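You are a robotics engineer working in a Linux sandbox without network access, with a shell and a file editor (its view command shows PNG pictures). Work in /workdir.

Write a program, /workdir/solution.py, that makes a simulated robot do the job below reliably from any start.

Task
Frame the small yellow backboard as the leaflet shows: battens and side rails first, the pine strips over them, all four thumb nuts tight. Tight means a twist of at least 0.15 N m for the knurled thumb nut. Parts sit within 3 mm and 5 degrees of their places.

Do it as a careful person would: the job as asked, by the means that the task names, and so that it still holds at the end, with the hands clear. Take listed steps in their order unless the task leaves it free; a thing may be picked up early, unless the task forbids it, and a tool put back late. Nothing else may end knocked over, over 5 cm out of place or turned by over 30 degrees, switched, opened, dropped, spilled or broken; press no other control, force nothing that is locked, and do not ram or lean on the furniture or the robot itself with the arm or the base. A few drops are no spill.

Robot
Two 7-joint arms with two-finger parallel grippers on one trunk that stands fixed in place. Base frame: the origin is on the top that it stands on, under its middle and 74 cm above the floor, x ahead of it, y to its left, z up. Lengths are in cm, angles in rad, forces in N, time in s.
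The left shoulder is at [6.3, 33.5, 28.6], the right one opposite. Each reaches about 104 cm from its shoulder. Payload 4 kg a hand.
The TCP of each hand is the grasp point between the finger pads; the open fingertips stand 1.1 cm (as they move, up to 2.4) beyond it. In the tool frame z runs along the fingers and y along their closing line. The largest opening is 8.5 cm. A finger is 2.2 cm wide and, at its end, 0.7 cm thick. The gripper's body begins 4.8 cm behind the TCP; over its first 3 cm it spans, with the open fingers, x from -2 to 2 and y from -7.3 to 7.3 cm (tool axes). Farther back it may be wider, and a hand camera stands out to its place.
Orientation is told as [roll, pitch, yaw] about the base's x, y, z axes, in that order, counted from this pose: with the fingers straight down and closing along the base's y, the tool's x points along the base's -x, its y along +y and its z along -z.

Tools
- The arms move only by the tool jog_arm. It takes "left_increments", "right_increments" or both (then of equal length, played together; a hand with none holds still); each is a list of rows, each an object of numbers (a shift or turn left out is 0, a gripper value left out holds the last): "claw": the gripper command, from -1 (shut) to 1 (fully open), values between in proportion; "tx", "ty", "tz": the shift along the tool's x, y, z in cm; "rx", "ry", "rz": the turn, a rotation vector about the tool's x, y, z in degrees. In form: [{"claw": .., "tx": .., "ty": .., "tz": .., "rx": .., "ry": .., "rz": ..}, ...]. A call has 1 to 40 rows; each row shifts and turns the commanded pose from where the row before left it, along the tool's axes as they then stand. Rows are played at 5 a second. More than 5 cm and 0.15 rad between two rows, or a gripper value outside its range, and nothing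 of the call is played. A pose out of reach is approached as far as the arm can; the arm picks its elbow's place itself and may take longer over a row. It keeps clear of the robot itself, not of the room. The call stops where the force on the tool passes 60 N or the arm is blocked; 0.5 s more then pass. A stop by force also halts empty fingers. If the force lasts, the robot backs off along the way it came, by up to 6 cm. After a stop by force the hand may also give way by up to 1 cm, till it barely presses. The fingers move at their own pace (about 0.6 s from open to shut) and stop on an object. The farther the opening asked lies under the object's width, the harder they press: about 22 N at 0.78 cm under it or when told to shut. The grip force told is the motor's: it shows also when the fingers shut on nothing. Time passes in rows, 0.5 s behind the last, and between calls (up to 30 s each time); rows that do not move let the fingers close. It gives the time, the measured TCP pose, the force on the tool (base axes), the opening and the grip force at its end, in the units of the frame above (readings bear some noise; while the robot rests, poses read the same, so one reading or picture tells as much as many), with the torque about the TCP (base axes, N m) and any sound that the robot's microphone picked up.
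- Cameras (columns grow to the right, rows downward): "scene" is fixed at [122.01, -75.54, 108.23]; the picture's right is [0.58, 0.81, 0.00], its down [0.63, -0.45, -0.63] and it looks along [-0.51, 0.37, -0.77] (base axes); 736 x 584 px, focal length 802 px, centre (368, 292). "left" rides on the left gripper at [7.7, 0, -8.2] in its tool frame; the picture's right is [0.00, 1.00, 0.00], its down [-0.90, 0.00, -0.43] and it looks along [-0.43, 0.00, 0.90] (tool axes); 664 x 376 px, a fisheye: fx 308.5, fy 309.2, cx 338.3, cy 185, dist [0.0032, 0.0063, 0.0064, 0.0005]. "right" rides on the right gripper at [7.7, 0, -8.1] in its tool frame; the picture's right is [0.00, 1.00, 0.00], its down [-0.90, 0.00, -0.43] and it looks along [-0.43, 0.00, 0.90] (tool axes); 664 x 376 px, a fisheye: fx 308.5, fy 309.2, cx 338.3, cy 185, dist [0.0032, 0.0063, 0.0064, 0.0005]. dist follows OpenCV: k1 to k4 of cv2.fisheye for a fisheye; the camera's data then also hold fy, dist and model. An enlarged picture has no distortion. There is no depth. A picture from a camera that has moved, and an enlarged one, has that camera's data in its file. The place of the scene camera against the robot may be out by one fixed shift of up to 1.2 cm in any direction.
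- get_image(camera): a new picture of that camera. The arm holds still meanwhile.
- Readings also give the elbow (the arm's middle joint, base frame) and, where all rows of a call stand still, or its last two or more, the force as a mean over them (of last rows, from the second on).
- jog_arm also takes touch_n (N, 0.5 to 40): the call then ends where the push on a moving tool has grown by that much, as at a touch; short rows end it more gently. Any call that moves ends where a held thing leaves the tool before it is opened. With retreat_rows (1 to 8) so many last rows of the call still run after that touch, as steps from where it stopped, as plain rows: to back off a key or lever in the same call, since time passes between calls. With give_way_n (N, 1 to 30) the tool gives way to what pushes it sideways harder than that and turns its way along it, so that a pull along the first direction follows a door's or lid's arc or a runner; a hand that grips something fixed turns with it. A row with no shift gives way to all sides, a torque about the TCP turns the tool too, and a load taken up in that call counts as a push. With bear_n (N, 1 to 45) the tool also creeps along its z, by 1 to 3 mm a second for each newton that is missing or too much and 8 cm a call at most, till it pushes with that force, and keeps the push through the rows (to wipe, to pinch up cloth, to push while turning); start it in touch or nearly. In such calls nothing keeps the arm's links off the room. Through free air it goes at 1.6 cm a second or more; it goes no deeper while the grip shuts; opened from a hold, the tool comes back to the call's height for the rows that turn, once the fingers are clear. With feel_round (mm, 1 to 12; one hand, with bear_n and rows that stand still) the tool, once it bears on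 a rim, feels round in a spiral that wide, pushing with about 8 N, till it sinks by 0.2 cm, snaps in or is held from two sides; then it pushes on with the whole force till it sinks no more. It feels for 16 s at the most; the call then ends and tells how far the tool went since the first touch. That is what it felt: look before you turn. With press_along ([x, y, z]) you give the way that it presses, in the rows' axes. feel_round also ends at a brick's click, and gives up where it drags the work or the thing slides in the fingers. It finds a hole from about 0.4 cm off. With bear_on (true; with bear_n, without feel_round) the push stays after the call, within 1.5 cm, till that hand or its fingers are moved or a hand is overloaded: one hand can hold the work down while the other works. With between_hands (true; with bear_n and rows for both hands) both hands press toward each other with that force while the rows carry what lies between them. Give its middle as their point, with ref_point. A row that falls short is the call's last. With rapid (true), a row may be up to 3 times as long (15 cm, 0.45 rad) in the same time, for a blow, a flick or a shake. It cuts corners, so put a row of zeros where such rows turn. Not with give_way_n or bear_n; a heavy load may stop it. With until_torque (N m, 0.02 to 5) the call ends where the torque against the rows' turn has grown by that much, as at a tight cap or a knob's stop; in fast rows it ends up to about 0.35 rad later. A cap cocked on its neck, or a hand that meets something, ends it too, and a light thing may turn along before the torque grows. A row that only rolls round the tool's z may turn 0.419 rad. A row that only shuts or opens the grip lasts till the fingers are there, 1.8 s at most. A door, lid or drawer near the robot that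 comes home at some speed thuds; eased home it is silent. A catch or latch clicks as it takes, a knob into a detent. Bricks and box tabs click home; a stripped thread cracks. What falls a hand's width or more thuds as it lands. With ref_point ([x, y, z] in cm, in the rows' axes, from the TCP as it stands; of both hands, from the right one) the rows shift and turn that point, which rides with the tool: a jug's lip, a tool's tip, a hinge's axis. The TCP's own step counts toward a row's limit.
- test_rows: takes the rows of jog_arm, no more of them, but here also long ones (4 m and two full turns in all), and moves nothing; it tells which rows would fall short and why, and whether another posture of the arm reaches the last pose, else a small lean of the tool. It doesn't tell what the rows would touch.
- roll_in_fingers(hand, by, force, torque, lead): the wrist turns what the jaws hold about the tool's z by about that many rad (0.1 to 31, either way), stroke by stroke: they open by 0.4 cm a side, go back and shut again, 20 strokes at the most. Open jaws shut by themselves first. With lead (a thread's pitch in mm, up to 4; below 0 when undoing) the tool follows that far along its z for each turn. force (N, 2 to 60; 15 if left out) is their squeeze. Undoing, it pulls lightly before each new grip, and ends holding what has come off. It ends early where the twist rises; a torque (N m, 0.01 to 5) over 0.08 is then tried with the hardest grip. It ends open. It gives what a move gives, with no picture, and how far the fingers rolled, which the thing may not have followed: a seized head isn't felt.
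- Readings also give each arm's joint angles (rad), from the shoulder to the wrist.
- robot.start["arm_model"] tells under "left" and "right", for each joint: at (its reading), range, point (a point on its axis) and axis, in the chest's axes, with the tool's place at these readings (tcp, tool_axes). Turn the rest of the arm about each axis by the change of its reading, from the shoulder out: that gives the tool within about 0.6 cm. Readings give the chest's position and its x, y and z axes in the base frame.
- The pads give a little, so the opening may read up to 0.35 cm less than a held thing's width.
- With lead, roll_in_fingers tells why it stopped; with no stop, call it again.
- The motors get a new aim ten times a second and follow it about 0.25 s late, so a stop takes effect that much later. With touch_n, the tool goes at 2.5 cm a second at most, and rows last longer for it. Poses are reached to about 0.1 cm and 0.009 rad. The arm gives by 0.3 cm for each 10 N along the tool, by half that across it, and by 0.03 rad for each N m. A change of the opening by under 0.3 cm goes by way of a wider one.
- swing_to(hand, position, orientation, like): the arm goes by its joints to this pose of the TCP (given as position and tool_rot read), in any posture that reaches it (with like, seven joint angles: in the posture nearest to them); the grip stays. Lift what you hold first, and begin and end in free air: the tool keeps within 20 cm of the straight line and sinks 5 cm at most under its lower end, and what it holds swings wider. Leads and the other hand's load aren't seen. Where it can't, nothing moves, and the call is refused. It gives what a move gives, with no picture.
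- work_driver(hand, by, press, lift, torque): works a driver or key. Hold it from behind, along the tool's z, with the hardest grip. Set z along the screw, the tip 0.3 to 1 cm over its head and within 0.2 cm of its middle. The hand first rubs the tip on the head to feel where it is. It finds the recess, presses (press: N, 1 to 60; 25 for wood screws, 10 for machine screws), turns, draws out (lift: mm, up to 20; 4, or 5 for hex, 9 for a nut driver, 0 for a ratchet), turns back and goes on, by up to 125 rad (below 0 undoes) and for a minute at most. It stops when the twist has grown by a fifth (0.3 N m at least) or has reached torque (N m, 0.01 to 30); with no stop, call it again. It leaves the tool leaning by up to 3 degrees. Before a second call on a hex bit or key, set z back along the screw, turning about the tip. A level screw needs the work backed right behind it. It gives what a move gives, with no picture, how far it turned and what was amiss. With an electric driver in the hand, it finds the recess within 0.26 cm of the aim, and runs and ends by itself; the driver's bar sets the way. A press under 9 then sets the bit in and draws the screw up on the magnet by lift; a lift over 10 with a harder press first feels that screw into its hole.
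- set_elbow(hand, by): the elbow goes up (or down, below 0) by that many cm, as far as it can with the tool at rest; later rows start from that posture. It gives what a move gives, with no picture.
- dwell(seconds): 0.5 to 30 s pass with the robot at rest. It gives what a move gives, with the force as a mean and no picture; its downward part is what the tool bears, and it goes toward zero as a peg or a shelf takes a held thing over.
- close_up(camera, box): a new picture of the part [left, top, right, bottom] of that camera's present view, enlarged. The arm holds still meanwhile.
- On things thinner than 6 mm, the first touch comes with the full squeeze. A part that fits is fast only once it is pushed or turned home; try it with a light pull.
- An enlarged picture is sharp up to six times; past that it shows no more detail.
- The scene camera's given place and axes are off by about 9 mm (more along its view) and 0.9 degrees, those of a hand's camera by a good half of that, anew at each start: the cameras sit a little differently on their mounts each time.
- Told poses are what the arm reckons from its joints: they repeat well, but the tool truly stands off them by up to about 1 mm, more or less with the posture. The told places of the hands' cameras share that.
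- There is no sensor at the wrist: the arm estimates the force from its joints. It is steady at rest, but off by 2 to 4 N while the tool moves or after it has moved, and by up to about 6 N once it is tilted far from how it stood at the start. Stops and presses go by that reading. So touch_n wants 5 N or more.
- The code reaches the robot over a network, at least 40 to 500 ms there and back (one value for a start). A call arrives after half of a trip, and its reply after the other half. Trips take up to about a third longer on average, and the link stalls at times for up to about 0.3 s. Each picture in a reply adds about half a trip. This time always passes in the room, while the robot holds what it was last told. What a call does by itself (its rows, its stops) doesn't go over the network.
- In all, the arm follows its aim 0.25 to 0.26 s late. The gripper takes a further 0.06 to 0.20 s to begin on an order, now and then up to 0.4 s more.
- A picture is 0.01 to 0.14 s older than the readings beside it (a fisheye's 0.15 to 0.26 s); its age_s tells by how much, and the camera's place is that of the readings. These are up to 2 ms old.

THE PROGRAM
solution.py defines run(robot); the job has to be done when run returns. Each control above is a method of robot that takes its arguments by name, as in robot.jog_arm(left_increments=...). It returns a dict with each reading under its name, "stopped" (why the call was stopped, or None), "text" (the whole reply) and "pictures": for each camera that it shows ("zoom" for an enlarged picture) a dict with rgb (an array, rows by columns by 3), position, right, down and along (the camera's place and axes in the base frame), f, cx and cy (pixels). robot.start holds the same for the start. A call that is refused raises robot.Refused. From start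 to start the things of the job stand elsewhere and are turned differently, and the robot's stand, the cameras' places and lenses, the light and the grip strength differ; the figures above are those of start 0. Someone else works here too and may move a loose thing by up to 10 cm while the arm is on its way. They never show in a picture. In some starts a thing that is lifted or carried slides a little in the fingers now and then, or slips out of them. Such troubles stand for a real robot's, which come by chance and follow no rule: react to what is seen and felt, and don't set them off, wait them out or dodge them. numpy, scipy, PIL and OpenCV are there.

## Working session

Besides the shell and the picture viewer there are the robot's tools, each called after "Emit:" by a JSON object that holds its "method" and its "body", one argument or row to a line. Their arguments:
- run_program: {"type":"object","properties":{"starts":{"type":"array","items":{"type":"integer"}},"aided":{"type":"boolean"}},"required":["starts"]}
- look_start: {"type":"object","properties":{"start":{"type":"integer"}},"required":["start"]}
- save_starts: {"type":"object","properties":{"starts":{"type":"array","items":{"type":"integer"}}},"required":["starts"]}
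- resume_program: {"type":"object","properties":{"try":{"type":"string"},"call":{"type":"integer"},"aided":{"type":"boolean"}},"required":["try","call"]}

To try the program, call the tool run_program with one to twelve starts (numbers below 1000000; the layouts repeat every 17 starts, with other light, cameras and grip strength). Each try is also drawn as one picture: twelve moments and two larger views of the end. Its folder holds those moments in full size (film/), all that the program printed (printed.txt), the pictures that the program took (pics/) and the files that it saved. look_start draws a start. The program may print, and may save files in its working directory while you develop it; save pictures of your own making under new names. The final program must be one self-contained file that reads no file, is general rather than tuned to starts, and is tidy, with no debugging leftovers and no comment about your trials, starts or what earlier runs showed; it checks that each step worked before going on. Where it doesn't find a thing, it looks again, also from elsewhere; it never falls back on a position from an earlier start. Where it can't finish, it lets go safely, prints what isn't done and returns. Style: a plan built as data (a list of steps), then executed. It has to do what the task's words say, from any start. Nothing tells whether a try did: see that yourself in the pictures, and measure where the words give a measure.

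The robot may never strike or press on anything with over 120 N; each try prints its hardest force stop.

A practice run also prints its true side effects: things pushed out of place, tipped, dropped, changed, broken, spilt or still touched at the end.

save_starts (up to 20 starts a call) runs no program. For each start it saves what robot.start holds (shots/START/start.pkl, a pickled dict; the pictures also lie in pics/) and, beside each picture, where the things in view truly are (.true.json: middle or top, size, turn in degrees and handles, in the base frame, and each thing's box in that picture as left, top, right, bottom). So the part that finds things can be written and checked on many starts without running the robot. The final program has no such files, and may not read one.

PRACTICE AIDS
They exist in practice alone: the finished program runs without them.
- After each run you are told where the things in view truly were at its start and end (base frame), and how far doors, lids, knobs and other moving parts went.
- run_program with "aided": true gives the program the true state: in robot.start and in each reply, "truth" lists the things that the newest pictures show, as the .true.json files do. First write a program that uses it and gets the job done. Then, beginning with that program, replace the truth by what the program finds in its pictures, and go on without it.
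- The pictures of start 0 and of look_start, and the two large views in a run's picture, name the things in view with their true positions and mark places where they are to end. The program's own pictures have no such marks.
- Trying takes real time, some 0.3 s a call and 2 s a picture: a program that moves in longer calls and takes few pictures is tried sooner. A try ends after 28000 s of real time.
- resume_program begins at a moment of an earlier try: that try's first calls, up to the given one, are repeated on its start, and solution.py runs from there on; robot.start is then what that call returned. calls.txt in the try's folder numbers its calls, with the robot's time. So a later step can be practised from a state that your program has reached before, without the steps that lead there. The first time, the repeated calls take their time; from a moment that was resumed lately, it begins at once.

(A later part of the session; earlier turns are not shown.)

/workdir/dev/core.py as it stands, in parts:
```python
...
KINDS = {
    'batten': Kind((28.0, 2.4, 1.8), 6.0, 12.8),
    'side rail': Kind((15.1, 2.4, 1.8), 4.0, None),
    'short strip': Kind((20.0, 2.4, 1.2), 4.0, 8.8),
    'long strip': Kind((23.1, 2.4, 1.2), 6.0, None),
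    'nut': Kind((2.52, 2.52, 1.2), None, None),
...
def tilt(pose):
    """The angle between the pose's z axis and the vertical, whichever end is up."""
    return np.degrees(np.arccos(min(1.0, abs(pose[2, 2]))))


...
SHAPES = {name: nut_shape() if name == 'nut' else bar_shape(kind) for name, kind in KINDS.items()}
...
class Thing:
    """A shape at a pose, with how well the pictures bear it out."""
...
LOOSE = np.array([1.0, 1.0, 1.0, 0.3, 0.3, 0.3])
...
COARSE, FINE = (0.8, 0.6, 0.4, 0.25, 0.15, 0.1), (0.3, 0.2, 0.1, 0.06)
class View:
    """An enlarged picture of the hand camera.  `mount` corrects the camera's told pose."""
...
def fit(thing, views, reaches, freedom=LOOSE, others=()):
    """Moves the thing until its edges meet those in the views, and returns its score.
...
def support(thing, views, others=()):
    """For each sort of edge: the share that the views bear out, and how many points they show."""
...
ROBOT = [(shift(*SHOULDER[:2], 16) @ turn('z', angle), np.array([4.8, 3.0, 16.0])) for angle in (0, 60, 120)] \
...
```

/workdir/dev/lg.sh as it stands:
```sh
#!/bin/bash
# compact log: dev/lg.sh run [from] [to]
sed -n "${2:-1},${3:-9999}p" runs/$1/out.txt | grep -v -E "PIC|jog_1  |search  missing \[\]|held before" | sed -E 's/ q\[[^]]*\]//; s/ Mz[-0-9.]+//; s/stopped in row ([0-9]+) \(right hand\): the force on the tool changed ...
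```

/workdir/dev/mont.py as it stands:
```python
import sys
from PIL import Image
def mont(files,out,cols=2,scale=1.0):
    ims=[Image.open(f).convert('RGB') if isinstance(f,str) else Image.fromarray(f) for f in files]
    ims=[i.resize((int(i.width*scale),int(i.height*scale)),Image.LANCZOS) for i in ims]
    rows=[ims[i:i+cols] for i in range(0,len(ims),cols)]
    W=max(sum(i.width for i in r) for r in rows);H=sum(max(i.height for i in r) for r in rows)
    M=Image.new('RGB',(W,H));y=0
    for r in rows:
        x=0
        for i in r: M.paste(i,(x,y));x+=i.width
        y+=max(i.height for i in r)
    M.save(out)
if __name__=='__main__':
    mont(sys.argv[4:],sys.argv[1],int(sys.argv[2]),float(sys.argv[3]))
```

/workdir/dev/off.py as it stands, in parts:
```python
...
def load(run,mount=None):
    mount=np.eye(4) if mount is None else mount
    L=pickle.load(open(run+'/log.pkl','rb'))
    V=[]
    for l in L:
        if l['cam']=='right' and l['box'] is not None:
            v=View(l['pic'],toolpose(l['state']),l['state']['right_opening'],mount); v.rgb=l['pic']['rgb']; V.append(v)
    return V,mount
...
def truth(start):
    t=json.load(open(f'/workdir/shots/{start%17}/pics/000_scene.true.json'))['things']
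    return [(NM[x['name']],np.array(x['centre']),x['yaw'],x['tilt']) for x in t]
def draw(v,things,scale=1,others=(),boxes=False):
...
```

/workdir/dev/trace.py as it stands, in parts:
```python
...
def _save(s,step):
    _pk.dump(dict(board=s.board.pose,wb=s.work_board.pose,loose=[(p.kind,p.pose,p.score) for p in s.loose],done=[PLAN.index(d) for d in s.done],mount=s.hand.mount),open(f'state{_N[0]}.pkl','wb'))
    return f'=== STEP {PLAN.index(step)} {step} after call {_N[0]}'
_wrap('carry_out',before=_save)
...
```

```bash
cd /workdir; for s in 47 35 40 36; do echo == $s; grep -E "STEP|held|line_up \[" runs/011_start$s/out.txt | grep -v "#" | sed -E 's/Step\(kind=//; s/, x=.*//; s/ held before//; s/ line_up / LU /; s/ d[0-9]+//g; s/=== STEP/\nS/' | tr '\n' ' ' | sed 's/ S /\nS /g' | cut -c1-260; echo; done
cat >> dev/off.py <<'EOF'
def loadv(run):
    L=pickle.load(open(f'/workdir/runs/{run}/views.pkl','rb')); V=[]
    class Lazy(list):
        def __getitem__(s,i):
            l=list.__getitem__(s,i)
            pic=dict(l['pic'],rgb=cv2.imdecode(l['pic']['rgb'],1)[...,::-1].copy())
            v=View(pic,l['tool'],l['opening'],l['mount'].copy()); v.rgb=pic['rgb']; v.call=l['call']; v.opening=l['opening']; return v
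    return Lazy(L)
EOF
python3 - <<'EOF'
import sys; sys.path.insert(0,'dev')
from off import *
V=loadv('011_start40')
mont([V[i].rgb for i in (16,17,18,27)],'pics/a.png',2,0.9)
EOF
```

```text
== 47

S 0 'batten'  [-0.01,0.04,1.76]  held [-0.08,-0.01,1.76] rot[-0.16,-0.57,-0.07] s0.83  LU [52.09,-3.78,4.46] yaw179.8 l0.5 r-0.1 vs board [52.03,-3.78,4.42] yaw179.9 l0.6 r-0.1 
S 1 'batten'  [0.01,-0.02,1.74]  held [0.,-0.02,1.78] rot[0.07,-0.3,-0.1] s0.81  LU [52.35,-21.5,4.44] yaw179.7 l0.2 r0.2 vs board [52.32,-21.51,4.48] yaw179.7 l0.3 r0.2 
S 2 'side rail'  [-0.02,-0.03,1.77]  held [0.09,0.,1.74] rot[-0.04,-0.33,0.08] s0.95  LU [39.63,-12.55,4.41] yaw89.8 l0.4 r0.1 vs board [39.57,-12.51,4.42] yaw89.8 l0.5 r0.1 
S 3 'side rail'  [-0.12,0.04,2.]  held [-0.12,-0.06,2.] rot[-0.19,9.77,-0.04] s0.96  LU [65.19,-13.24,4.62] yaw89.8 l-9.7 r-0.0 vs board [65.12,-13.22,4.61] yaw89.7 l-9.7 r-0.0 
S 4 'short strip'  [2.04,-0.02,2.58]  held [2.08,-0.01,2.65] rot[-0.1,-10.69,0.1] s0.97  LU [39.66,-10.11,6.42] yaw89.8 l10.7 r0.0 vs board [39.63,-10.12,6.46] yaw89.8 l10.7 r0.1 
S 5 'short strip'  [-0.03,-0.06,2.03]  held [0.03,-0.04,2.04] rot[0.02,-0.59,-0.01] s0.96  LU [65.26,-12.74,6.23] yaw89.6 l0.7 r0.2 vs board [65.2,-12.74,6.26] yaw89.7 l0.7 r0.2 
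S 6 'long strip'  [0.07,0.,2.]  held [0.06,0.,1.99] rot[-0.08,-0.09,-0.02] s0.96  LU [52.44,-3.88,6.2] yaw179.6 l-0.1 r0.0 vs board [52.47,-3.93,6.18] yaw179.7 l-0.0 r-0.0 
S 7 'long strip'  [-0.04,-0.06,2.01]  held [-0.01,0.01,2.1] rot[0.02,0.2,-0.08] s0.99  LU [52.42,-21.5,6.32] yaw179.5 l-0.3 r0.0 vs board [52.4,-21.47,6.32] yaw179.6 l-0.2 r0.0 
S 8 'nut'  [-0.05,-0.01,2.1]  held [0.07,0.,1.98] rot[-0.12,0.38,-17.32] s0.94  LU [39.66,-3.79,7.39] yaw172.4 l-0.5 r0.0 vs board [39.62,-3.8,7.39] yaw172.4 l-0.5 r0.0 

== 35

S 0 'batten' 
S 0 'batten'  [0.02,-0.03,1.75]  held [0.02,-0.04,1.83] rot[0.09,-0.29,0.06] s0.87  LU [51.95,-3.7,4.46] yaw180.2 l0.1 r0.1 vs board [51.89,-3.7,4.47] yaw180.2 l0.1 r0.1 
S 1 'batten'  [-0.06,0.02,1.69]  held [-0.05,-0.03,1.75] rot[0.22,-0.4,-0.13] s0.82  LU [52.23,-21.57,4.38] yaw180.8 l0.3 r0.3 vs board [52.18,-21.58,4.4] yaw180.8 l0.3 r0.3 
S 2 'side rail'  [-0.12,0.,2.01]  held [-0.14,0.,2.05] rot[-0.37,9.56,-0.18] s0.95  LU [39.24,-13.19,4.67] yaw89.6 l-9.5 r-0.3 vs board [39.21,-13.15,4.66] yaw89.6 l-9.5 r-0.2 
S 3 'side rail'  [-0.05,-0.01,1.75]  held [0.02,-0.03,1.79] rot[0.03,-0.09,-0.01] s0.97  LU [64.82,-12.82,4.41] yaw89.7 l0.1 r0.2 vs board [64.79,-12.77,4.41] yaw89.8 l0.1 r0.2 
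S 4 'short strip'  [0.06,0.03,2.25]  held [0.03,0.01,2.28] rot[-0.02,-10.,-0.27] s0.98  LU [38.68,-12.34,6.42] yaw89.9 l10.0 r0.0 vs board [38.67,-12.32,6.44] yaw89.9 l10.0 r0.0 
S 5 'short strip'  [-0.06,0.01,2.04]  held [-0.09,0.02,2.28] rot[0.04,-0.19,-0.02] s0.97  LU [64.3,-12.76,6.42] yaw90.1 l0.2 r0.1 vs board [64.32,-12.77,6.46] yaw90.2 l0.2 r0.1 
S 6 'long strip'  [-2.,-0.01,2.54]  held [-1.98,-0.05,2.52] rot[-0.15,9.88,0.14] s0.95  LU [53.9,-3.94,6.33] yaw180.3 l-9.9 r-0.1 vs board [53.84,-3.96,6.31] yaw180.3 l-9.9 r-0.1 
S 7 'long strip'  [0.03,-0.03,2.06]  held [0.04,-0.03,2.03] rot[0.09,0.08,0.01] s0.99  LU [51.52,-21.52,6.21] yaw180.2 l-0.3 r0.1 vs board [51.49,-21.55,6.21] yaw180.2 l-0.2 r0.1 
S 8 'nut'  [-0.09,0.,2.04]  held [0.07,0.,1.93] rot[0.09,1.31,88.15] s0.94  LU [38.72,-3.96,7.35] yaw173.3 l-1.1 r-0.7 vs board [38.64,-3.95,7.35] yaw173.3 l-1.1 r-0.7 
S 8 'nut'  [-0.07,-0.02,2.13]  held [0.06,-0.02,2.05] rot[-1.61,-0.47,-73.94] s0.98  LU [38.66,-3.6,7.39] yaw170.4 l-0.6 r-1.3 vs board [38.61,-3.58,7.39] yaw170.4 l-0.6 r-1.3  [0.06,-0.02,2.05]  held [0.05,-0.03,1.88] rot[-1.45,0.8,-73.95] s0.98  LU [38.7,-3.
S 8 'nut'  [0.01,0.02,2.01]  held [0.13,-0.02,1.9] rot[0.4,0.33,7.94] s0.96  LU [38.71,-3.3,7.27] yaw171.9 l-0.4 r0.6 vs board [38.67,-3.3,7.27] yaw171.9 l-0.4 r0.6  [0.13,-0.02,1.9]  held [0.14,0.01,1.87] rot[0.4,0.72,7.94] s0.96  LU [38.74,-3.27,7.24] yaw171

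== 40

S 0 'batten'  [-0.04,-0.01,1.71]  held [0.,-0.04,2.05] rot[-0.05,-0.17,-0.13] s0.78  LU [52.04,-3.7,4.73] yaw179.9 l0.3 r-0.1 vs board [52.08,-3.69,4.74] yaw179.9 l0.3 r-0.1 
S 1 'batten'  [0.02,-0.05,1.78]  held [0.02,-0.02,1.86] rot[0.05,0.12,0.07] s0.83  LU [52.04,-21.3,4.5] yaw180.0 l0.0 r0.0 vs board [52.05,-21.27,4.52] yaw180.1 l0.0 r0.0 
S 2 'side rail'  [0.,-0.12,1.85]  held [0.14,-0.02,1.9] rot[0.22,1.21,-0.02] s0.72  LU [39.23,-12.4,4.57] yaw89.9 l-1.3 r0.1 vs board [39.25,-12.33,4.54] yaw89.9 l-1.3 r0.1 
S 3 'side rail'  [0.07,0.04,1.75]  held [0.22,-0.05,1.55] rot[-0.14,1.55,-0.18] s0.68  LU [64.8,-12.31,4.27] yaw89.8 l-1.6 r-0.1 vs board [64.85,-12.3,4.26] yaw89.8 l-1.6 r-0.1  [0.22,-0.05,1.55]  held [0.02,-0.02,1.85] rot[-0.03,-2.1,0.22] s0.91 
S 3 'side rail'  [0.04,0.04,1.79]  held [0.17,-0.03,1.89] rot[-0.27,0.13,0.1] s0.81  LU [59.21,-13.68,4.64] yaw86.9 l-0.2 r-0.4 vs board [59.17,-13.63,4.63] yaw86.9 l-0.3 r-0.4 
S 4 'short strip'  [1.96,-0.05,2.63]  held [2.03,-0.03,2.66] rot[-0.29,-11.27,0.26] s0.95  LU [33.85,-9.92,6.4] yaw86.8 l11.0 r-0.4 vs board [33.8,-9.9,6.41] yaw86.9 l11.0 r-0.4 
S 5 'short strip'  [0.02,-0.03,2.05]  held [0.08,-0.05,2.02] rot[0.1,-0.04,-0.12] s0.93  LU [59.27,-13.82,6.31] yaw86.6 l-0.1 r-0.1 vs board [59.25,-13.79,6.34] yaw86.6 l-0.2 r-0.1 
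S 6 'long strip'  [-0.11,-0.02,2.32]  held [-0.08,0.01,2.28] rot[-0.15,9.72,0.11] s0.90  LU [47.48,-4.36,6.49] yaw176.9 l-9.5 r-0.3 vs board [47.53,-4.4,6.51] yaw176.8 l-9.5 r-0.4 
S 7 'long strip' 
S 7 'long strip' 
S 7 'long strip' 

== 36

S 0 'batten'  [0.03,0.,1.77]  held [0.,0.01,1.86] rot[0.21,0.26,0.05] s0.78  LU [52.,-3.72,4.52] yaw180.0 l-0.2 r0.2 vs board [51.99,-3.73,4.53] yaw180.0 l-0.2 r0.2 
S 1 'batten'  [0.06,-0.04,2.14]  held [0.2,-0.02,2.07] rot[0.02,-9.08,0.17] s0.89  LU [51.45,-21.37,4.61] yaw180.2 l9.2 r0.1 vs board [51.43,-21.37,4.68] yaw180.2 l9.2 r0.1 
S 2 'side rail'  [-0.03,0.01,1.76]  held [0.06,-0.04,1.73] rot[-0.13,0.02,-0.21] s0.95  LU [39.05,-12.19,4.33] yaw89.1 l-0.0 r-0.2 vs board [39.06,-12.25,4.38] yaw89.2 l-0.0 r-0.2 
S 3 'side rail'  [0.01,-0.01,1.73]  held [0.09,-0.05,1.73] rot[-0.05,0.29,0.36] s0.92  LU [64.68,-12.46,4.37] yaw89.6 l-0.2 r-0.1 vs board [64.65,-12.49,4.39] yaw89.7 l-0.2 r-0.1 
S 4 'short strip' 
S 4 'short strip'  [-0.07,0.07,2.24]  held [0.05,-0.03,2.23] rot[-0.03,10.06,0.03] s0.95  LU [39.07,-12.63,6.37] yaw89.3 l-10.0 r-0.0 vs board [39.04,-12.6,6.39] yaw89.3 l-10.0 r-0.0 
S 5 'short strip'  [0.02,-0.06,2.07]  held [0.,-0.04,2.13] rot[-0.35,-0.19,-0.01] s0.95  LU [64.67,-12.57,6.27] yaw89.2 l0.3 r-0.4 vs board [64.61,-12.56,6.3] yaw89.3 l0.3 r-0.4 
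S 6 'long strip' 
S 6 'long strip' 
```

View /workdir/pics/a.png

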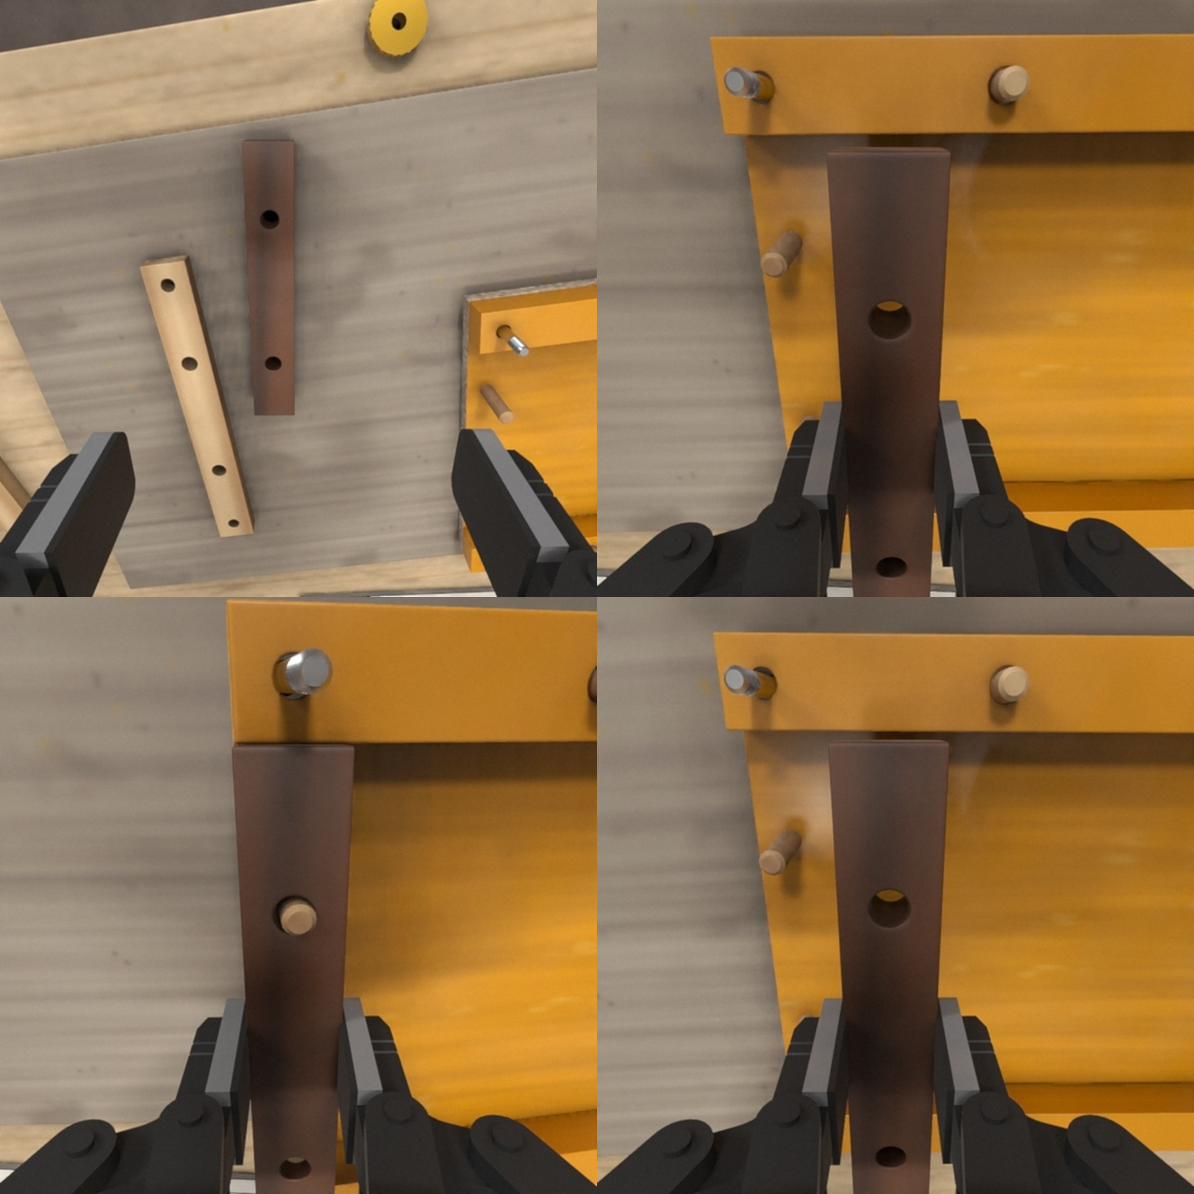

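```bash
cd /workdir; dev/lg.sh 011_start40 333 350; dev/lg.sh 011_start40 378 395 | head -14; echo; echo == 35; dev/lg.sh 011_start35 40 62;  echo == 36; awk '/STEP 4/{f=1} /RECOVER/{if(f)exit} f' runs/011_start36/out.txt > runs/tmp/out.txt; dev/lg.sh tmp;  awk '/STEP 6/{f=1} f' runs/011_start36/out.txt > runs/tmp/out.txt; W=260 dev/lg.sh tmp | grep -v -E "^  [a-z]+.*\] h" | awk '!/test/ || n++<3'
```

```text
=== STEP 7 Step(kind='long strip', x=0.0, y=-8.8, z=2.4, turn=0) after call 237
 grasp long strip[98.64,-14.31,0.59] h99.8 T0 s0.90 -> c10.4 [97.15,-15.43,2.82] yaw229.8 l50.0 r10.0 d72 o8.2 direct=False
#239 jog_15  [90.41,-20.47,11.86] yaw230.1 l50.1 r10.1 d65 F[-1.,0.,-1.] o8.51 t399 
 recheck long strip[98.61,-14.34,0.59] h99.8 T0 s0.84
 grasp long strip[98.61,-14.34,0.59] h99.8 T0 s0.84 -> c10.3 [97.12,-15.45,2.81] yaw229.8 l50.0 r10.0 d72 o8.2 direct=False
#243 jog_4  [96.85,-15.17,5.74] yaw229.5 l49.9 r9.6 d72 F[0.,2.,-2.] o8.25 t402 
#244 jog_7 {'touch_n': 9.0} [97.14,-15.47,2.8] yaw230.2 l50.2 r10.5 d72 F[-2.,2.,0.] o8.25 t404 
#245 jog_2  [97.38,-15.37,3.56] yaw230.4 l50.6 r10.7 d72 F[-1.,2.,4.] o0.00 t406 
 !! pick the fingers missed the long strip
 !! carry_out the fingers missed the long strip
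RECOVER
#246 jog_6  [96.78,-15.03,7.84] yaw230.0 l50.0 r10.3 d72 F[0.,1.,-2.] o0.00 t408 
#247 jog_23  [53.93,-23.54,26.63] yaw75.0 l-0.1 r-0.1 d57 F[-1.,1.,-1.] o8.47 t413 
 grasp long strip[99.4,-13.43,0.58] h96.1 T0 s0.79 -> c10.5 [97.84,-14.45,2.8] yaw226.2 l50.0 r10.0 d72 o8.2 direct=False
#270 jog_14  [90.76,-19.06,11.81] yaw226.3 l50.0 r10.3 d65 F[0.,2.,-1.] o8.47 t454 
 recheck long strip[99.38,-13.42,0.44] h96.1 T0 s0.84
 grasp long strip[99.38,-13.42,0.44] h96.1 T0 s0.84 -> c11.0 [97.83,-14.43,2.82] yaw226.2 l49.9 r10.1 d72 o8.2 direct=False
#274 jog_4  [97.63,-14.3,5.87] yaw225.8 l49.8 r9.8 d72 F[0.,1.,-3.] o8.47 t458 
#275 jog_8 {'touch_n': 9.0} [97.85,-14.3,2.72] yaw225.8 l49.8 r9.8 d72 F[1.,1.,-1.] o8.47 t461 
#276 jog_2  [97.95,-14.18,3.44] yaw227.0 l50.2 r10.8 d72 F[-2.,1.,4.] o0.00 t463 
 !! pick the fingers missed the long strip
 !! carry_out the fingers missed the long strip
RECOVER
#277 jog_6  [97.54,-13.86,7.77] yaw226.6 l49.8 r10.4 d72 F[-1.,0.,0.] o0.00 t465 
#278 jog_19  [49.92,-17.4,26.74] yaw104.6 l-0.3 r-0.2 d55 F[1.,0.,1.] o8.51 t470 
#281 jog_14  [26.53,-19.05,33.87] yaw195.5 l0.1 r0.3 d44 F[2.,0.,2.] o8.51 t475 

== 35
 grasp batten[70.92,-16.94,1.77] h90.1 T0 s0.67 -> c0.1 [70.92,-16.94,3.52] yaw90.1 l-0.1 r-0.0 d67 o4.2 direct=True
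#26 jog_8  [70.87,-17.,16.58] yaw89.7 l-0.1 r0.2 d70 F[0.,-1.,0.] o8.52 t77 
 recheck side rail[76.45,-16.97,1.77] h90.1 T0 s0.92; batten[70.94,-16.97,1.78] h90.2 T0 s0.97
 grasp batten[70.94,-16.97,1.78] h90.2 T0 s0.97 -> c0.0 [70.94,-16.97,3.53] yaw90.2 l0.0 r0.0 d67 o4.2 direct=True
#30 jog_4  [70.95,-16.94,6.47] yaw90.3 l0.1 r-0.1 d67 F[-1.,0.,1.] o4.16 t79 
#31 jog_7 {'touch_n': 9.0} [70.88,-16.97,3.49] yaw90.3 l0.1 r-0.1 d67 F[-2.,-1.,0.] o4.16 t82 
#32 jog_2  [70.89,-16.97,3.51] yaw90.3 l0.1 r-0.2 d67 F[-2.,-2.,0.] o2.40 t83 
#33 jog_7  [70.98,-17.,4.72] yaw90.3 l0.1 r-0.2 d67 F[-2.,0.,0.] o2.40 t85 
#34 jog_4  [70.9,-17.03,6.64] yaw90.3 l0.1 r-0.2 d67 F[-2.,0.,0.] o0.00 t86 
 !! pick the batten does not sit squarely in the fingers
 !! carry_out the batten does not sit squarely in the fingers
RECOVER
#35 jog_6  [70.84,-17.02,6.6] yaw90.3 l0.1 r-0.2 d67 F[-2.,0.,1.] o0.00 t88 stopped in row 2 (right hand): the held thing left the tool; the commanded pose is now the measured one
#36 jog_9  [54.,-23.53,26.82] yaw75.0 l0.1 r0.0 d57 F[0.,0.,1.] o8.52 t90 
#39 jog_14  [26.54,-20.96,33.76] yaw164.9 l0.2 r-0.2 d43 F[-1.,1.,0.] o8.52 t94 
#42 jog_14  [19.99,-18.45,30.73] yaw255.4 l-0.2 r0.3 d39 F[0.,0.,0.] o8.52 t99 
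== 36
=== STEP 4 Step(kind='short strip', x=-12.8, y=0.0, z=2.4, turn=90) after call 111
 grasp short strip[21.96,-17.05,1.48] h90.0 T0 s0.96 -> c0.5 [21.96,-16.63,3.69] yaw90.0 l10.0 r0.0 d28 o4.2 direct=True
#113 jog_10  [22.01,-14.72,16.56] yaw89.7 l9.9 r-0.1 d34 F[0.,-1.,0.] o8.50 t207 
 recheck short strip[21.99,-17.05,1.49] h90.0 T0 s0.97
 grasp short strip[21.99,-17.05,1.49] h90.0 T0 s0.97 -> c0.4 [21.99,-16.63,3.7] yaw90.0 l10.0 r0.0 d28 o4.2 direct=True
#117 jog_4  [22.02,-16.66,6.74] yaw90.0 l10.1 r0.0 d28 F[0.,0.,0.] o4.23 t210 
#118 jog_8 {'touch_n': 9.0} [21.95,-16.64,3.7] yaw90.1 l10.1 r-0.0 d28 F[-1.,1.,-1.] o4.23 t212 
#119 jog_2  [21.95,-16.65,3.69] yaw90.1 l10.0 r0.0 d28 F[-1.,1.,-1.] o0.00 t213 
 !! pick the fingers missed the short strip
 !! carry_out the fingers missed the short strip
=== STEP 6 Step(kind='long strip', x=0.0, y=8.8, z=2.4, turn=0) after call 206
 grasp long strip[10.35,-15.24,1.14] h90.9 T89 s0.80 -> c9.2 [10.36,-12.81,3.63] yaw271.1 l-10.3 r-1.2 d27 o3.0 direct=False
#208 jog_40  [10.55,-10.83,17.78] yaw271.1 l-10.2 r-1.3 d34 F[0.,1.,0.] o8.47 t353 
 recheck long strip[10.35,-15.24,1.14] h90.9 T89 s0.00
 search long strip[11.59,-14.5,-3.24] h91.0 T89 s0.77 missing []
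 grasp long strip[11.59,-14.5,-3.24] h91.0 T89 s0.77 -> None
 !! pick there is no way to take the long strip
 !! carry_out there is no way to take the long strip
RECOVER
#212 jog_6  [10.65,-10.8,21.41] yaw271.1 l-9.9 r-1.2 d36 F[-1.,0.,1.] o8.47 t358 
#213 jog_40  [53.99,-23.52,26.85] yaw75.0 l0.4 r-0.2 d57 F[0.,0.,1.] o8.47 t366 
#216 jog_14  [26.57,-21.08,33.8] yaw165.1 l-0.2 r-0.1 d43 F[-1.,0.,0.] o8.47 t371 
#219 jog_14  [19.99,-18.37,30.87] yaw255.3 l-0.1 r-0.2 d39 F[0.,0.,0.] o8.47 t375 
#222 jog_10  [50.,-17.43,24.79] yaw255.2 l-0.1 r-0.1 d54 F[0.,0.,0.] o8.47 t379 
#225 jog_14  [52.03,-22.46,30.67] yaw164.8 l10.0 r-0.2 d54 F[0.,0.,0.] o8.47 t384 
#228 jog_9  [80.96,-21.81,29.42] yaw175.0 l21.8 r0.0 d71 F[1.,-1.,0.] o8.47 t388 
#231 jog_10  [81.27,-23.3,28.95] yaw165.7 l22.8 r-0.1 d71 F[0.,-1.,0.] o8.47 t390 
#232 jog_9  [81.03,-25.12,28.43] yaw155.6 l23.3 r-0.2 d71 F[0.,-1.,0.] o8.47 t391 
 !! survey the arm fell short
 !! recover the arm fell short
RECOVER
#233 jog_6  [81.02,-25.14,28.95] yaw155.5 l23.4 r-0.7 d71 F[0.,-1.,0.] o8.47 t392 
#234 jog_10  [49.94,-17.57,26.82] yaw104.8 l0.3 r-0.0 d55 F[0.,0.,1.] o8.47 t395 
#237 jog_14  [26.59,-19.05,33.78] yaw195.0 l0.1 r0.1 d44 F[0.,0.,0.] o8.47 t399 
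#240 jog_14  [23.97,-12.37,30.77] yaw285.3 l-0.2 r0.0 d43 F[0.,0.,0.] o8.47 t404 
#243 jog_10  [53.94,-11.48,24.74] yaw285.2 l-0.1 r-0.2 d59 F[0.,0.,0.] o8.47 t407 
#246 jog_14  [51.97,-19.64,30.57] yaw194.7 l9.9 r-0.3 d54 F[0.,0.,0.] o8.47 t412 
#249 jog_9  [81.19,-17.8,29.53] yaw204.8 l22.1 r0.2 d72 F[1.,-1.,-1.] o8.47 t415 
#252 jog_10  [77.16,-24.99,26.31] yaw145.0 l25.0 r-0.3 d67 F[-1.,1.,0.] o8.47 t419 
 search long strip[92.49,-14.34,1.27] h105.7 T10 s0.86; long strip[10.42,-15.3,1.24] h90.7 T89 s0.83; nut[61.28,-30.56,1.5] h-9.9 T0 s0.84; nut[39.11,-35.76,0.64] h4.7 T0 s0.82; nut[67.26,-35.77,0.61] h-0.1 T0 s0.84; nut[32.39,-35.26,0.63] h8.6 T0 s0.76 missin
SURVEY mount[-0.014,0.317,-0.775,-0.004,0.007,0.] backboard[51.91,-12.45,1.8] h-0.7 T0 s0.77 work board[51.95,-17.08,0.87] h0.0 T0 s0.56
=== STEP 6 Step(kind='long strip', x=0.0, y=8.8, z=2.4, turn=0) after call 254
#255 test right hand would fall short: row 1, 2, 3, 4 (row 1: joint 1 at its end (1 is at the shoulder); short by 3.3 cm and 0.052 rad; another posture of the arm reaches the last pose)
#256 test right hand would fall short: row 1, 2, 3, 4 (row 1: joint 1 at its end (1 is at the shoulder); short by 3.3 cm and 0.07 rad; another posture of the arm reaches the last pose)
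#257 test right hand would fall short: row 1, 2, 3, 4 (row 1: joint 1 at its end (1 is at the shoulder); short by 2.3 cm and 0.052 rad; another posture of the arm reaches the last pose)
 grasp long strip[92.49,-14.34,1.27] h105.7 T10 s0.86 -> c10.4 [91.55,-15.61,3.7] yaw227.1 l43.7 r-2.1 d72 o8.2 direct=False
#266 jog_13  [86.63,-21.41,13.64] yaw226.7 l43.8 r-2.5 d67 F[2.,-2.,-1.] o8.47 t437 
 recheck long strip[92.52,-14.38,1.36] h105.6 T10 s0.93
 grasp long strip[92.52,-14.38,1.36] h105.6 T10 s0.93 -> c10.3 [91.59,-15.65,3.79] yaw227.0 l43.5 r-2.1 d72 o8.2 direct=False
#277 jog_4  [91.69,-15.81,6.81] yaw227.3 l43.3 r-1.9 d72 F[1.,-2.,-2.] o8.47 t441 
#278 jog_8 {'touch_n': 9.0} [91.49,-15.66,3.83] yaw227.2 l43.8 r-2.0 d72 F[1.,-3.,-2.] o8.47 t444 
#279 jog_2  [91.51,-15.57,3.79] yaw227.2 l43.4 r-1.9 d72 F[1.,-2.,-1.] o0.00 t446 
 !! pick the fingers missed the long strip
 !! carry_out the fingers missed the long strip
END real 662 cpu 59
```

```bash
cd /workdir; python3 - <<'EOF'
import sys; sys.path.insert(0,'dev')
from off import *
for L in range(17):
    t=truth(L); s=f'L{L}: '
    for k,c,y,ti in t:
        d=np.hypot(c[0]-6,c[1]+33)
        if k in('work',): w=f' W({c[0]:.0f},{c[1]:.0f},{y:.0f})'
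        if k in KINDS and (d>72 or d<25 or ti>3): s+=f'{k.replace(" strip","").replace("side ","")}({c[0]:.1f},{c[1]:.1f},{c[2]:.1f}) h{y%180:.0f} T{ti:.0f} | '
    print(s)
EOF
grep -A14 "^SURVEY" runs/011_start36/out.txt | grep "short strip" | head -5 | cut -c1-100
```

```text
L0: rail(76.5,-17.0,1.8) h90 T0 | short(22.0,-17.0,1.5) h90 T0 | short(82.0,-17.0,1.5) h90 T0 | long(17.0,-23.4,1.5) h94 T0 | long(90.5,-25.4,1.5) h109 T0 | nut(27.2,-30.5,1.5) h174 T0 | 
L1: rail(27.3,-22.1,1.8) h101 T0 | rail(76.5,-17.0,1.8) h90 T0 | short(22.0,-17.0,1.5) h90 T0 | short(82.0,-17.0,1.5) h90 T0 | long(16.5,-17.0,1.5) h90 T0 | long(87.5,-17.0,1.5) h90 T0 | 
L2: short(22.0,-17.0,1.5) h90 T0 | short(82.0,-17.0,1.5) h90 T0 | long(10.4,-15.2,1.2) h91 T90 | long(92.4,-14.3,1.4) h106 T11 | 
L3: rail(76.5,-17.0,1.8) h90 T0 | short(22.0,-17.0,1.5) h90 T0 | short(82.0,-17.0,1.5) h90 T0 | long(15.1,-13.0,1.5) h92 T0 | long(88.5,-13.1,1.5) h101 T0 | nut(41.6,-33.6,1.1) h17 T51 | nut(61.8,-34.3,1.2) h0 T90 | 
L4: rail(76.5,-17.0,1.8) h90 T0 | short(22.0,-17.0,1.5) h90 T0 | short(82.3,-24.8,1.5) h96 T0 | long(16.5,-17.0,1.5) h90 T0 | long(97.2,-14.8,1.2) h147 T3 | 
L5: rail(76.5,-17.0,1.8) h90 T0 | short(22.0,-17.0,1.5) h90 T0 | short(83.5,-9.9,1.5) h71 T0 | long(10.7,-14.9,1.2) h96 T15 | long(90.8,-11.9,1.5) h89 T0 | nut(28.7,-31.9,1.5) h128 T0 | 
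L6: short(22.8,-20.1,1.5) h96 T0 | short(82.0,-17.0,1.5) h90 T0 | long(98.5,-14.4,0.6) h100 T0 | 
L7: rail(76.5,-17.0,1.8) h90 T0 | short(22.0,-17.0,1.5) h90 T0 | short(83.3,-22.7,1.5) h89 T0 | long(8.8,-13.1,0.6) h85 T0 | long(92.5,-13.8,1.4) h76 T12 | nut(46.6,-33.7,1.1) h7 T53 | nut(41.8,-34.2,1.2) h5 T90 | 
L8: rail(76.5,-17.0,1.8) h90 T0 | short(23.0,-22.4,1.5) h95 T0 | short(82.0,-17.0,1.5) h90 T0 | long(15.2,-11.7,1.5) h102 T0 | long(97.8,-22.2,1.1) h125 T4 | 
L9: short(22.0,-17.0,1.5) h90 T0 | short(82.0,-17.0,1.5) h90 T0 | long(11.3,-14.9,1.3) h80 T14 | long(93.0,-25.2,1.4) h51 T6 | nut(46.7,-34.2,1.2) h4 T90 | nut(27.7,-29.0,1.5) h63 T0 | nut(62.9,-33.7,1.1) h101 T47 | 
L10: rail(76.5,-17.0,1.8) h90 T0 | short(82.0,-17.0,1.5) h90 T0 | long(16.5,-17.0,1.5) h90 T0 | long(91.5,-11.7,1.5) h68 T0 | 
L11: rail(76.5,-17.0,1.8) h90 T0 | short(22.0,-17.0,1.5) h90 T0 | short(85.6,-21.6,1.5) h93 T0 | long(16.5,-17.0,1.5) h90 T0 | long(90.5,-16.1,1.5) h91 T0 | nut(11.3,-18.0,1.1) h0 T45 | 
L12: rail(76.5,-17.0,1.8) h90 T0 | short(82.0,-17.0,1.5) h90 T0 | long(16.5,-17.0,1.5) h90 T0 | long(90.4,-18.7,1.5) h76 T0 | nut(12.1,-18.0,1.5) h92 T0 | 
L13: rail(74.8,-10.1,1.8) h93 T0 | short(22.0,-17.0,1.5) h90 T0 | short(81.4,-8.9,1.5) h78 T0 | long(7.6,-17.7,1.3) h175 T3 | long(87.5,-17.0,1.5) h90 T0 | nut(22.2,-29.8,1.5) h70 T0 | 
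L14: rail(78.0,-17.7,1.8) h90 T0 | short(23.5,-17.5,1.5) h90 T0 | short(83.1,-23.6,1.5) h92 T0 | long(18.0,-17.5,1.5) h90 T0 | long(89.0,-17.7,1.5) h90 T0 | nut(24.0,-31.1,1.5) h167 T0 | nut(63.6,-34.5,0.8) h116 T26 | 
L15: rail(77.5,-16.3,1.8) h92 T0 | short(23.0,-17.9,1.5) h92 T0 | short(95.9,-13.1,1.1) h110 T7 | long(17.1,-22.8,1.5) h90 T0 | long(87.7,-10.2,1.5) h97 T0 | nut(39.6,-34.4,0.8) h74 T24 | 
L16: rail(76.5,-17.0,1.8) h90 T0 | short(22.0,-17.0,1.5) h90 T0 | short(82.0,-17.0,1.5) h90 T0 | long(16.5,-17.0,1.5) h90 T0 | long(94.1,-23.8,1.2) h110 T7 | 
  short strip[21.96,-17.05,1.47] h89.9 T0 s0.93
  short strip[81.95,-17.07,1.53] h90.0 T0 s0.89
  short strip[81.99,-17.05,1.49] h90.0 T0 s0.88
  short strip[17.29,-14.63,1.47] h87.8 T0 s0.90
=== STEP 4 Step(kind='short strip', x=-12.8, y=0.0, z=2.4, turn=90) after call 141
```

```bash
cd /workdir; awk '/STEP 6/{f=1} f' runs/011_start36/out.txt | grep -E "#(20[0-9]|21[0-9]|22[0-9]|23[0-4]|252|266|279) " | grep -v "jog_1 " | sed -E 's/ F\[.* q/ q/' | cut -c1-130; python3 - <<'EOF'
import sys; sys.path.insert(0,'dev')
from off import *
s=pickle.load(open('shots/2/start.pkl','rb'))
m=s['arm_model']['right']
for j in (m['joints'] if 'joints' in m else m): print(j)
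V=loadv('011_start36')
for i in range(len(V)):
    if V[i].call in (210,268): print(i)
ii=[i for i in range(len(V)) if V[i].call in (210,268)]
mont([V[i].rgb for i in ii],'pics/a.png',2,0.9)
EOF
for s in 35 47; do grep -E "grasp .*direct=False" runs/011_start$s/out.txt | awk 'NR%2==0' | cut -c1-140; done
```

```text
   #208 jog_40  [10.55,-10.83,17.78] yaw271.1 l-10.2 r-1.3 d34 q[1.7,0.1,0.4,2.2,0.,1.,0.3] t353/536 
   #211 PIC 34
   #212 jog_6  [10.65,-10.8,21.41] yaw271.1 l-9.9 r-1.2 d36 q[1.7,0.1,0.4,2.2,0.,1.1,0.2] t358/544 
   #213 jog_40  [53.99,-23.52,26.85] yaw75.0 l0.4 r-0.2 d57 q[0.8,0.6,1.1,1.4,-0.6,1.4,-1.5] t366/553 
   #215 PIC 35
   #216 jog_14  [26.57,-21.08,33.8] yaw165.1 l-0.2 r-0.1 d43 q[1.5,-0.3,0.7,1.9,0.2,1.4,-1.1] t371/559 
   #218 PIC 36
   #219 jog_14  [19.99,-18.37,30.87] yaw255.3 l-0.1 r-0.2 d39 q[2.1,-0.5,0.8,2.1,0.3,1.4,-0.1] t375/565 
   #221 PIC 37
   #222 jog_10  [50.,-17.43,24.79] yaw255.2 l-0.1 r-0.1 d54 q[2.7,-0.7,1.9,1.5,0.7,1.4,0.4] t379/571 
   #224 PIC 38
   #225 jog_14  [52.03,-22.46,30.67] yaw164.8 l10.0 r-0.2 d54 q[2.7,-0.4,2.2,1.6,0.4,1.2,-0.8] t384/576 
   #227 PIC 39
   #228 jog_9  [80.96,-21.81,29.42] yaw175.0 l21.8 r0.0 d71 q[3.1,-1.1,1.9,0.5,1.3,1.5,-0.5] t388/581 
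   #230 PIC 40
   #231 jog_10  [81.27,-23.3,28.95] yaw165.7 l22.8 r-0.1 d71 q[3.1,-1.1,1.6,0.6,1.6,1.6,-0.7] t390/584 
   #232 jog_9  [81.03,-25.12,28.43] yaw155.6 l23.3 r-0.2 d71 q[3.1,-1.1,1.6,0.6,1.6,1.6,-0.9] t391/586 
   #233 jog_6  [81.02,-25.14,28.95] yaw155.5 l23.4 r-0.7 d71 q[3.1,-1.1,1.6,0.6,1.6,1.6,-0.9] t392/587 
   #234 jog_10  [49.94,-17.57,26.82] yaw104.8 l0.3 r-0.0 d55 q[2.7,-0.9,1.6,1.5,0.9,1.6,-2.4] t395/590 
   #252 jog_10  [77.16,-24.99,26.31] yaw145.0 l25.0 r-0.3 d67 q[3.,-1.,2.,0.9,1.3,1.5,-1.2] t419/620 
   #266 jog_13  [86.63,-21.41,13.64] yaw226.7 l43.8 r-2.5 d67 q[2.7,-1.5,1.5,0.9,1.2,1.,0.5] t437/649 
   #279 jog_2  [91.51,-15.57,3.79] yaw227.2 l43.4 r-1.9 d72 q[2.9,-1.6,1.5,0.5,1.2,1.,0.7] t446/662 
at
range
point
axis
slides
tcp
tool_axes
48
 grasp short strip[81.92,-16.93,1.44] h90.2 T0 s0.94 -> c4.0 [81.5,-16.93,3.81] yaw90.2 l0.0 r-10.0 d72 o4.2 direct=False
 grasp long strip[87.43,-16.86,1.39] h90.1 T0 s0.94 -> c6.3 [86.71,-18.56,3.61] yaw260.3 l49.7 r10.2 d72 o4.6 direct=False
 grasp batten[70.41,-35.25,0.9] h177.9 T0 s0.96 -> c4.0 [70.4,-35.66,2.97] yaw177.9 l-0.0 r-10.0 d65 o4.2 direct=False
 grasp short strip[81.35,-8.99,1.47] h78.0 T0 s0.93 -> c3.2 [81.1,-10.16,3.75] yaw258.0 l30.0 r-0.0 d72 o4.2 direct=False
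 grasp long strip[7.58,-17.71,1.2] h174.8 T3 s0.91 -> c4.0 [9.3,-17.91,3.32] yaw356.0 l47.1 r1.6 d29 o4.2 direct=False
 grasp long strip[87.42,-17.14,1.44] h89.9 T0 s0.92 -> c5.9 [86.74,-18.56,3.81] yaw259.9 l39.9 r10.0 d72 o4.6 direct=False
```

View /workdir/pics/a.png

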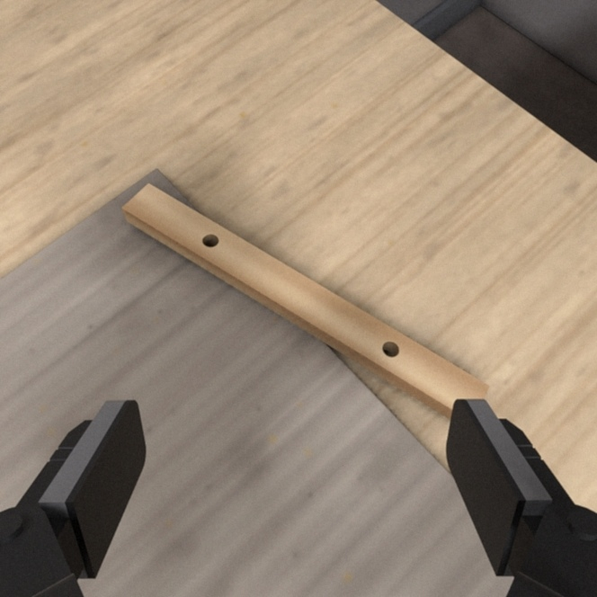

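```bash
cd /workdir; python3 - <<'EOF'
import sys; sys.path.insert(0,'dev')
from off import *
V=loadv('011_start36')
v=V[34]
st=pickle.load(open('runs/011_start36/state206.pkl','rb'))
k,p,s=[x for x in st['loose'] if x[0]=='long strip' and x[1][0,3]<20][0]
t=Thing(k,SHAPES[k],p); a=draw(v,[t],boxes=True)
print(fit(t,[v],COARSE,LOOSE*(1,1,1,.4,.4,1),ROBOT),t.place,support(t,[v],ROBOT),tilt(t.pose))
mont([a,draw(v,[t])],'pics/a.png',2,0.9)
EOF
```

```text
0.5045210172089544 [ 10.35150314 -15.23591189   1.38790906] (array([0.88813783, 0.        , 0.        , 0.        ]), array([76.,  0.,  0.,  0.])) 88.83263725162738
```

View /workdir/pics/a.png

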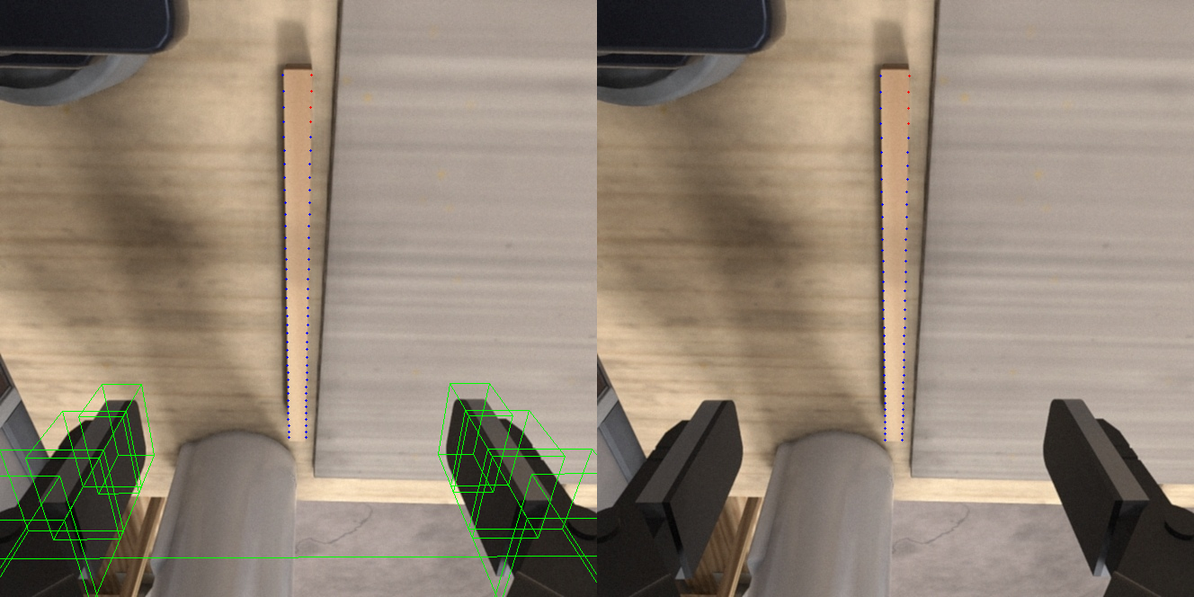

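```bash
cd /workdir; for s in 47 35; do awk '/STEP 8/{f=1} /RECOVER/{if(f)exit} f' runs/011_start$s/out.txt > runs/tmp/out.txt; W=330 dev/lg.sh tmp | tail -n 17; grep PIC runs/tmp/out.txt | tr '\n' ' '; echo; done; python3 - <<'EOF'
import sys,re; sys.path.insert(0,'dev')
from off import *
ims=[]
for s,c in ((47,275),(35,267)):
    V=loadv(f'011_start{s}')
    ii=[i for i in range(len(V)) if c<list.__getitem__(V,i)['call']<c+28]
    print(ii)
    ims+=[V[i].rgb for i in ii[-2:]]
mont(ims,'pics/a.png',2,0.9)
EOF
```

```text
 line_up [39.66,-3.79,7.39] yaw172.4 l-0.5 r0.0 d46 vs board [39.62,-3.8,7.39] yaw172.4 l-0.5 r0.0 d46
#289 jog_8  [39.72,-3.8,8.86] yaw172.5 l-0.6 r-0.2 d46 F[-1.,-1.,0.] o2.44 t510 
#290 jog_2  [39.61,-3.72,8.84] yaw172.5 l-0.2 r0.4 d46 F[0.,-2.,-1.] o2.44 t511 
#291 jog_2  [39.74,-3.8,8.79] yaw172.5 l-0.6 r-0.2 d46 F[0.,-1.,-2.] o2.44 t512 
#292 jog_2  [39.62,-3.85,8.9] yaw172.5 l-0.6 r-0.2 d46 F[0.,-1.,0.] o2.44 t514 
#293 jog_2  [39.62,-3.78,8.88] yaw172.5 l-0.2 r-0.1 d46 F[1.,-2.,-1.] o2.44 t515 
#294 jog_2  [39.73,-3.78,8.77] yaw172.5 l-0.7 r0.3 d46 F[0.,-2.,0.] o2.44 t516 
#295 jog_5 {'bear_n': 5.0} [39.74,-3.79,8.08] yaw172.4 l-0.7 r0.3 d46 F[-2.,-3.,6.] o2.44 t518 
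#296 roll {'by': 31, 'force': 15, 'torque': 0.28, 'lead': 1.0} [39.69,-3.89,7.87] yaw12.0 l0.1 r0.4 d46 F[0.,-3.,-1.] o3.75 t580 fingers rolled: 15.359 | strokes: 6
#297 roll {'by': 31, 'force': 15, 'torque': 0.28, 'lead': 1.0} [39.62,-3.83,7.81] yaw11.4 l-0.5 r0.7 d45 F[0.,0.,-1.] o3.56 t650 fingers rolled: 15.708 | strokes: 6
#298 roll {'by': 31, 'force': 15, 'torque': 0.28, 'lead': 1.0} [39.62,-3.86,7.68] yaw174.5 l-0.3 r-0.4 d46 F[1.,-2.,-1.] o3.56 t700 fingers rolled: 7.208 | strokes: 5 | stopped: the twist at the wrist rose to the torque asked for
#299 jog_2  [39.62,-3.86,7.68] yaw174.5 l-0.3 r-0.4 d46 F[1.,-2.,-1.] o3.95 t701 
#300 jog_4  [39.62,-3.89,11.76] yaw174.5 l-0.2 r-0.5 d47 F[0.,-2.,-2.] o3.95 t703 
#301 jog_8  [53.68,-12.81,26.54] yaw174.1 l-0.3 r-0.1 d59 F[-2.,-1.,-1.] o8.51 t705 
 overlook backboard[52.38,-12.67,1.73] h-0.2 T0 s0.83
 VERIFIED nut[39.72,-3.9,5.59] h-0.2 T0 s0.90 err[0.091,-0.076,0.188,0.,-0.009,0.]
END real 1290 cpu 27
   #279 PIC 35    #288 PIC 36    #303 PIC 37 
#277 jog_4  [43.37,-25.63,6.59] yaw90.5 l-0.1 r0.0 d39 F[-1.,0.,-1.] o2.32 t479 
#278 jog_15  [37.03,-3.64,9.47] yaw173.2 l-0.1 r0.0 d44 F[-1.,-1.,0.] o2.32 t483 
 held [0.07,0.,1.93] rot[0.09,1.31,88.15] s0.94
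 line_up [38.72,-3.96,7.35] yaw173.3 l-1.1 r-0.7 d45 vs board [38.64,-3.95,7.35] yaw173.3 l-1.1 r-0.7 d45
#281 jog_6  [38.73,-3.93,8.84] yaw173.6 l-0.9 r-0.5 d45 F[0.,0.,0.] o2.32 t486 
#282 jog_2  [38.74,-3.93,8.82] yaw173.0 l-1.4 r-0.6 d45 F[0.,0.,0.] o2.32 t487 
#283 jog_2  [38.7,-3.98,8.78] yaw173.5 l-0.9 r-0.5 d45 F[0.,0.,1.] o2.32 t488 
#284 jog_5 {'bear_n': 5.0} [38.75,-3.98,8.21] yaw173.4 l-1.1 r-0.6 d45 F[0.,0.,0.] o2.32 t490 
#285 roll {'by': 31, 'force': 15, 'torque': 0.28, 'lead': 1.0} [38.73,-3.75,8.] yaw2.7 l0.6 r0.9 d45 F[0.,0.,-1.] o3.56 t550 fingers rolled: 15.533 | strokes: 6
#286 roll {'by': 31, 'force': 15, 'torque': 0.28, 'lead': 1.0} [38.69,-3.63,7.82] yaw12.3 l-0.1 r1.0 d45 F[-1.,1.,0.] o3.52 t620 fingers rolled: 15.533 | strokes: 6
#287 roll {'by': 31, 'force': 15, 'torque': 0.28, 'lead': 1.0} [38.71,-3.6,7.73] yaw153.3 l-0.9 r-0.9 d45 F[-1.,0.,1.] o3.56 t680 fingers rolled: 9.652 | strokes: 6 | stopped: the twist at the wrist rose to the torque asked for
#288 jog_2  [38.71,-3.61,7.73] yaw153.3 l-0.9 r-0.9 d45 F[-1.,0.,1.] o3.96 t681 
#289 jog_4  [38.7,-3.67,11.78] yaw153.3 l-0.9 r-0.9 d46 F[0.,0.,0.] o3.96 t683 
#290 jog_8  [52.64,-13.25,26.48] yaw153.4 l-0.3 r-0.1 d58 F[-1.,-1.,0.] o8.52 t685 
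 overlook backboard[51.36,-12.48,1.73] h-0.6 T0 s0.83
 !! verify the nut does not sit in its place
 !! carry_out the nut does not sit in its place
   #271 PIC 41    #280 PIC 42    #292 PIC 43 
[35, 36]
[41, 42, 43]
```

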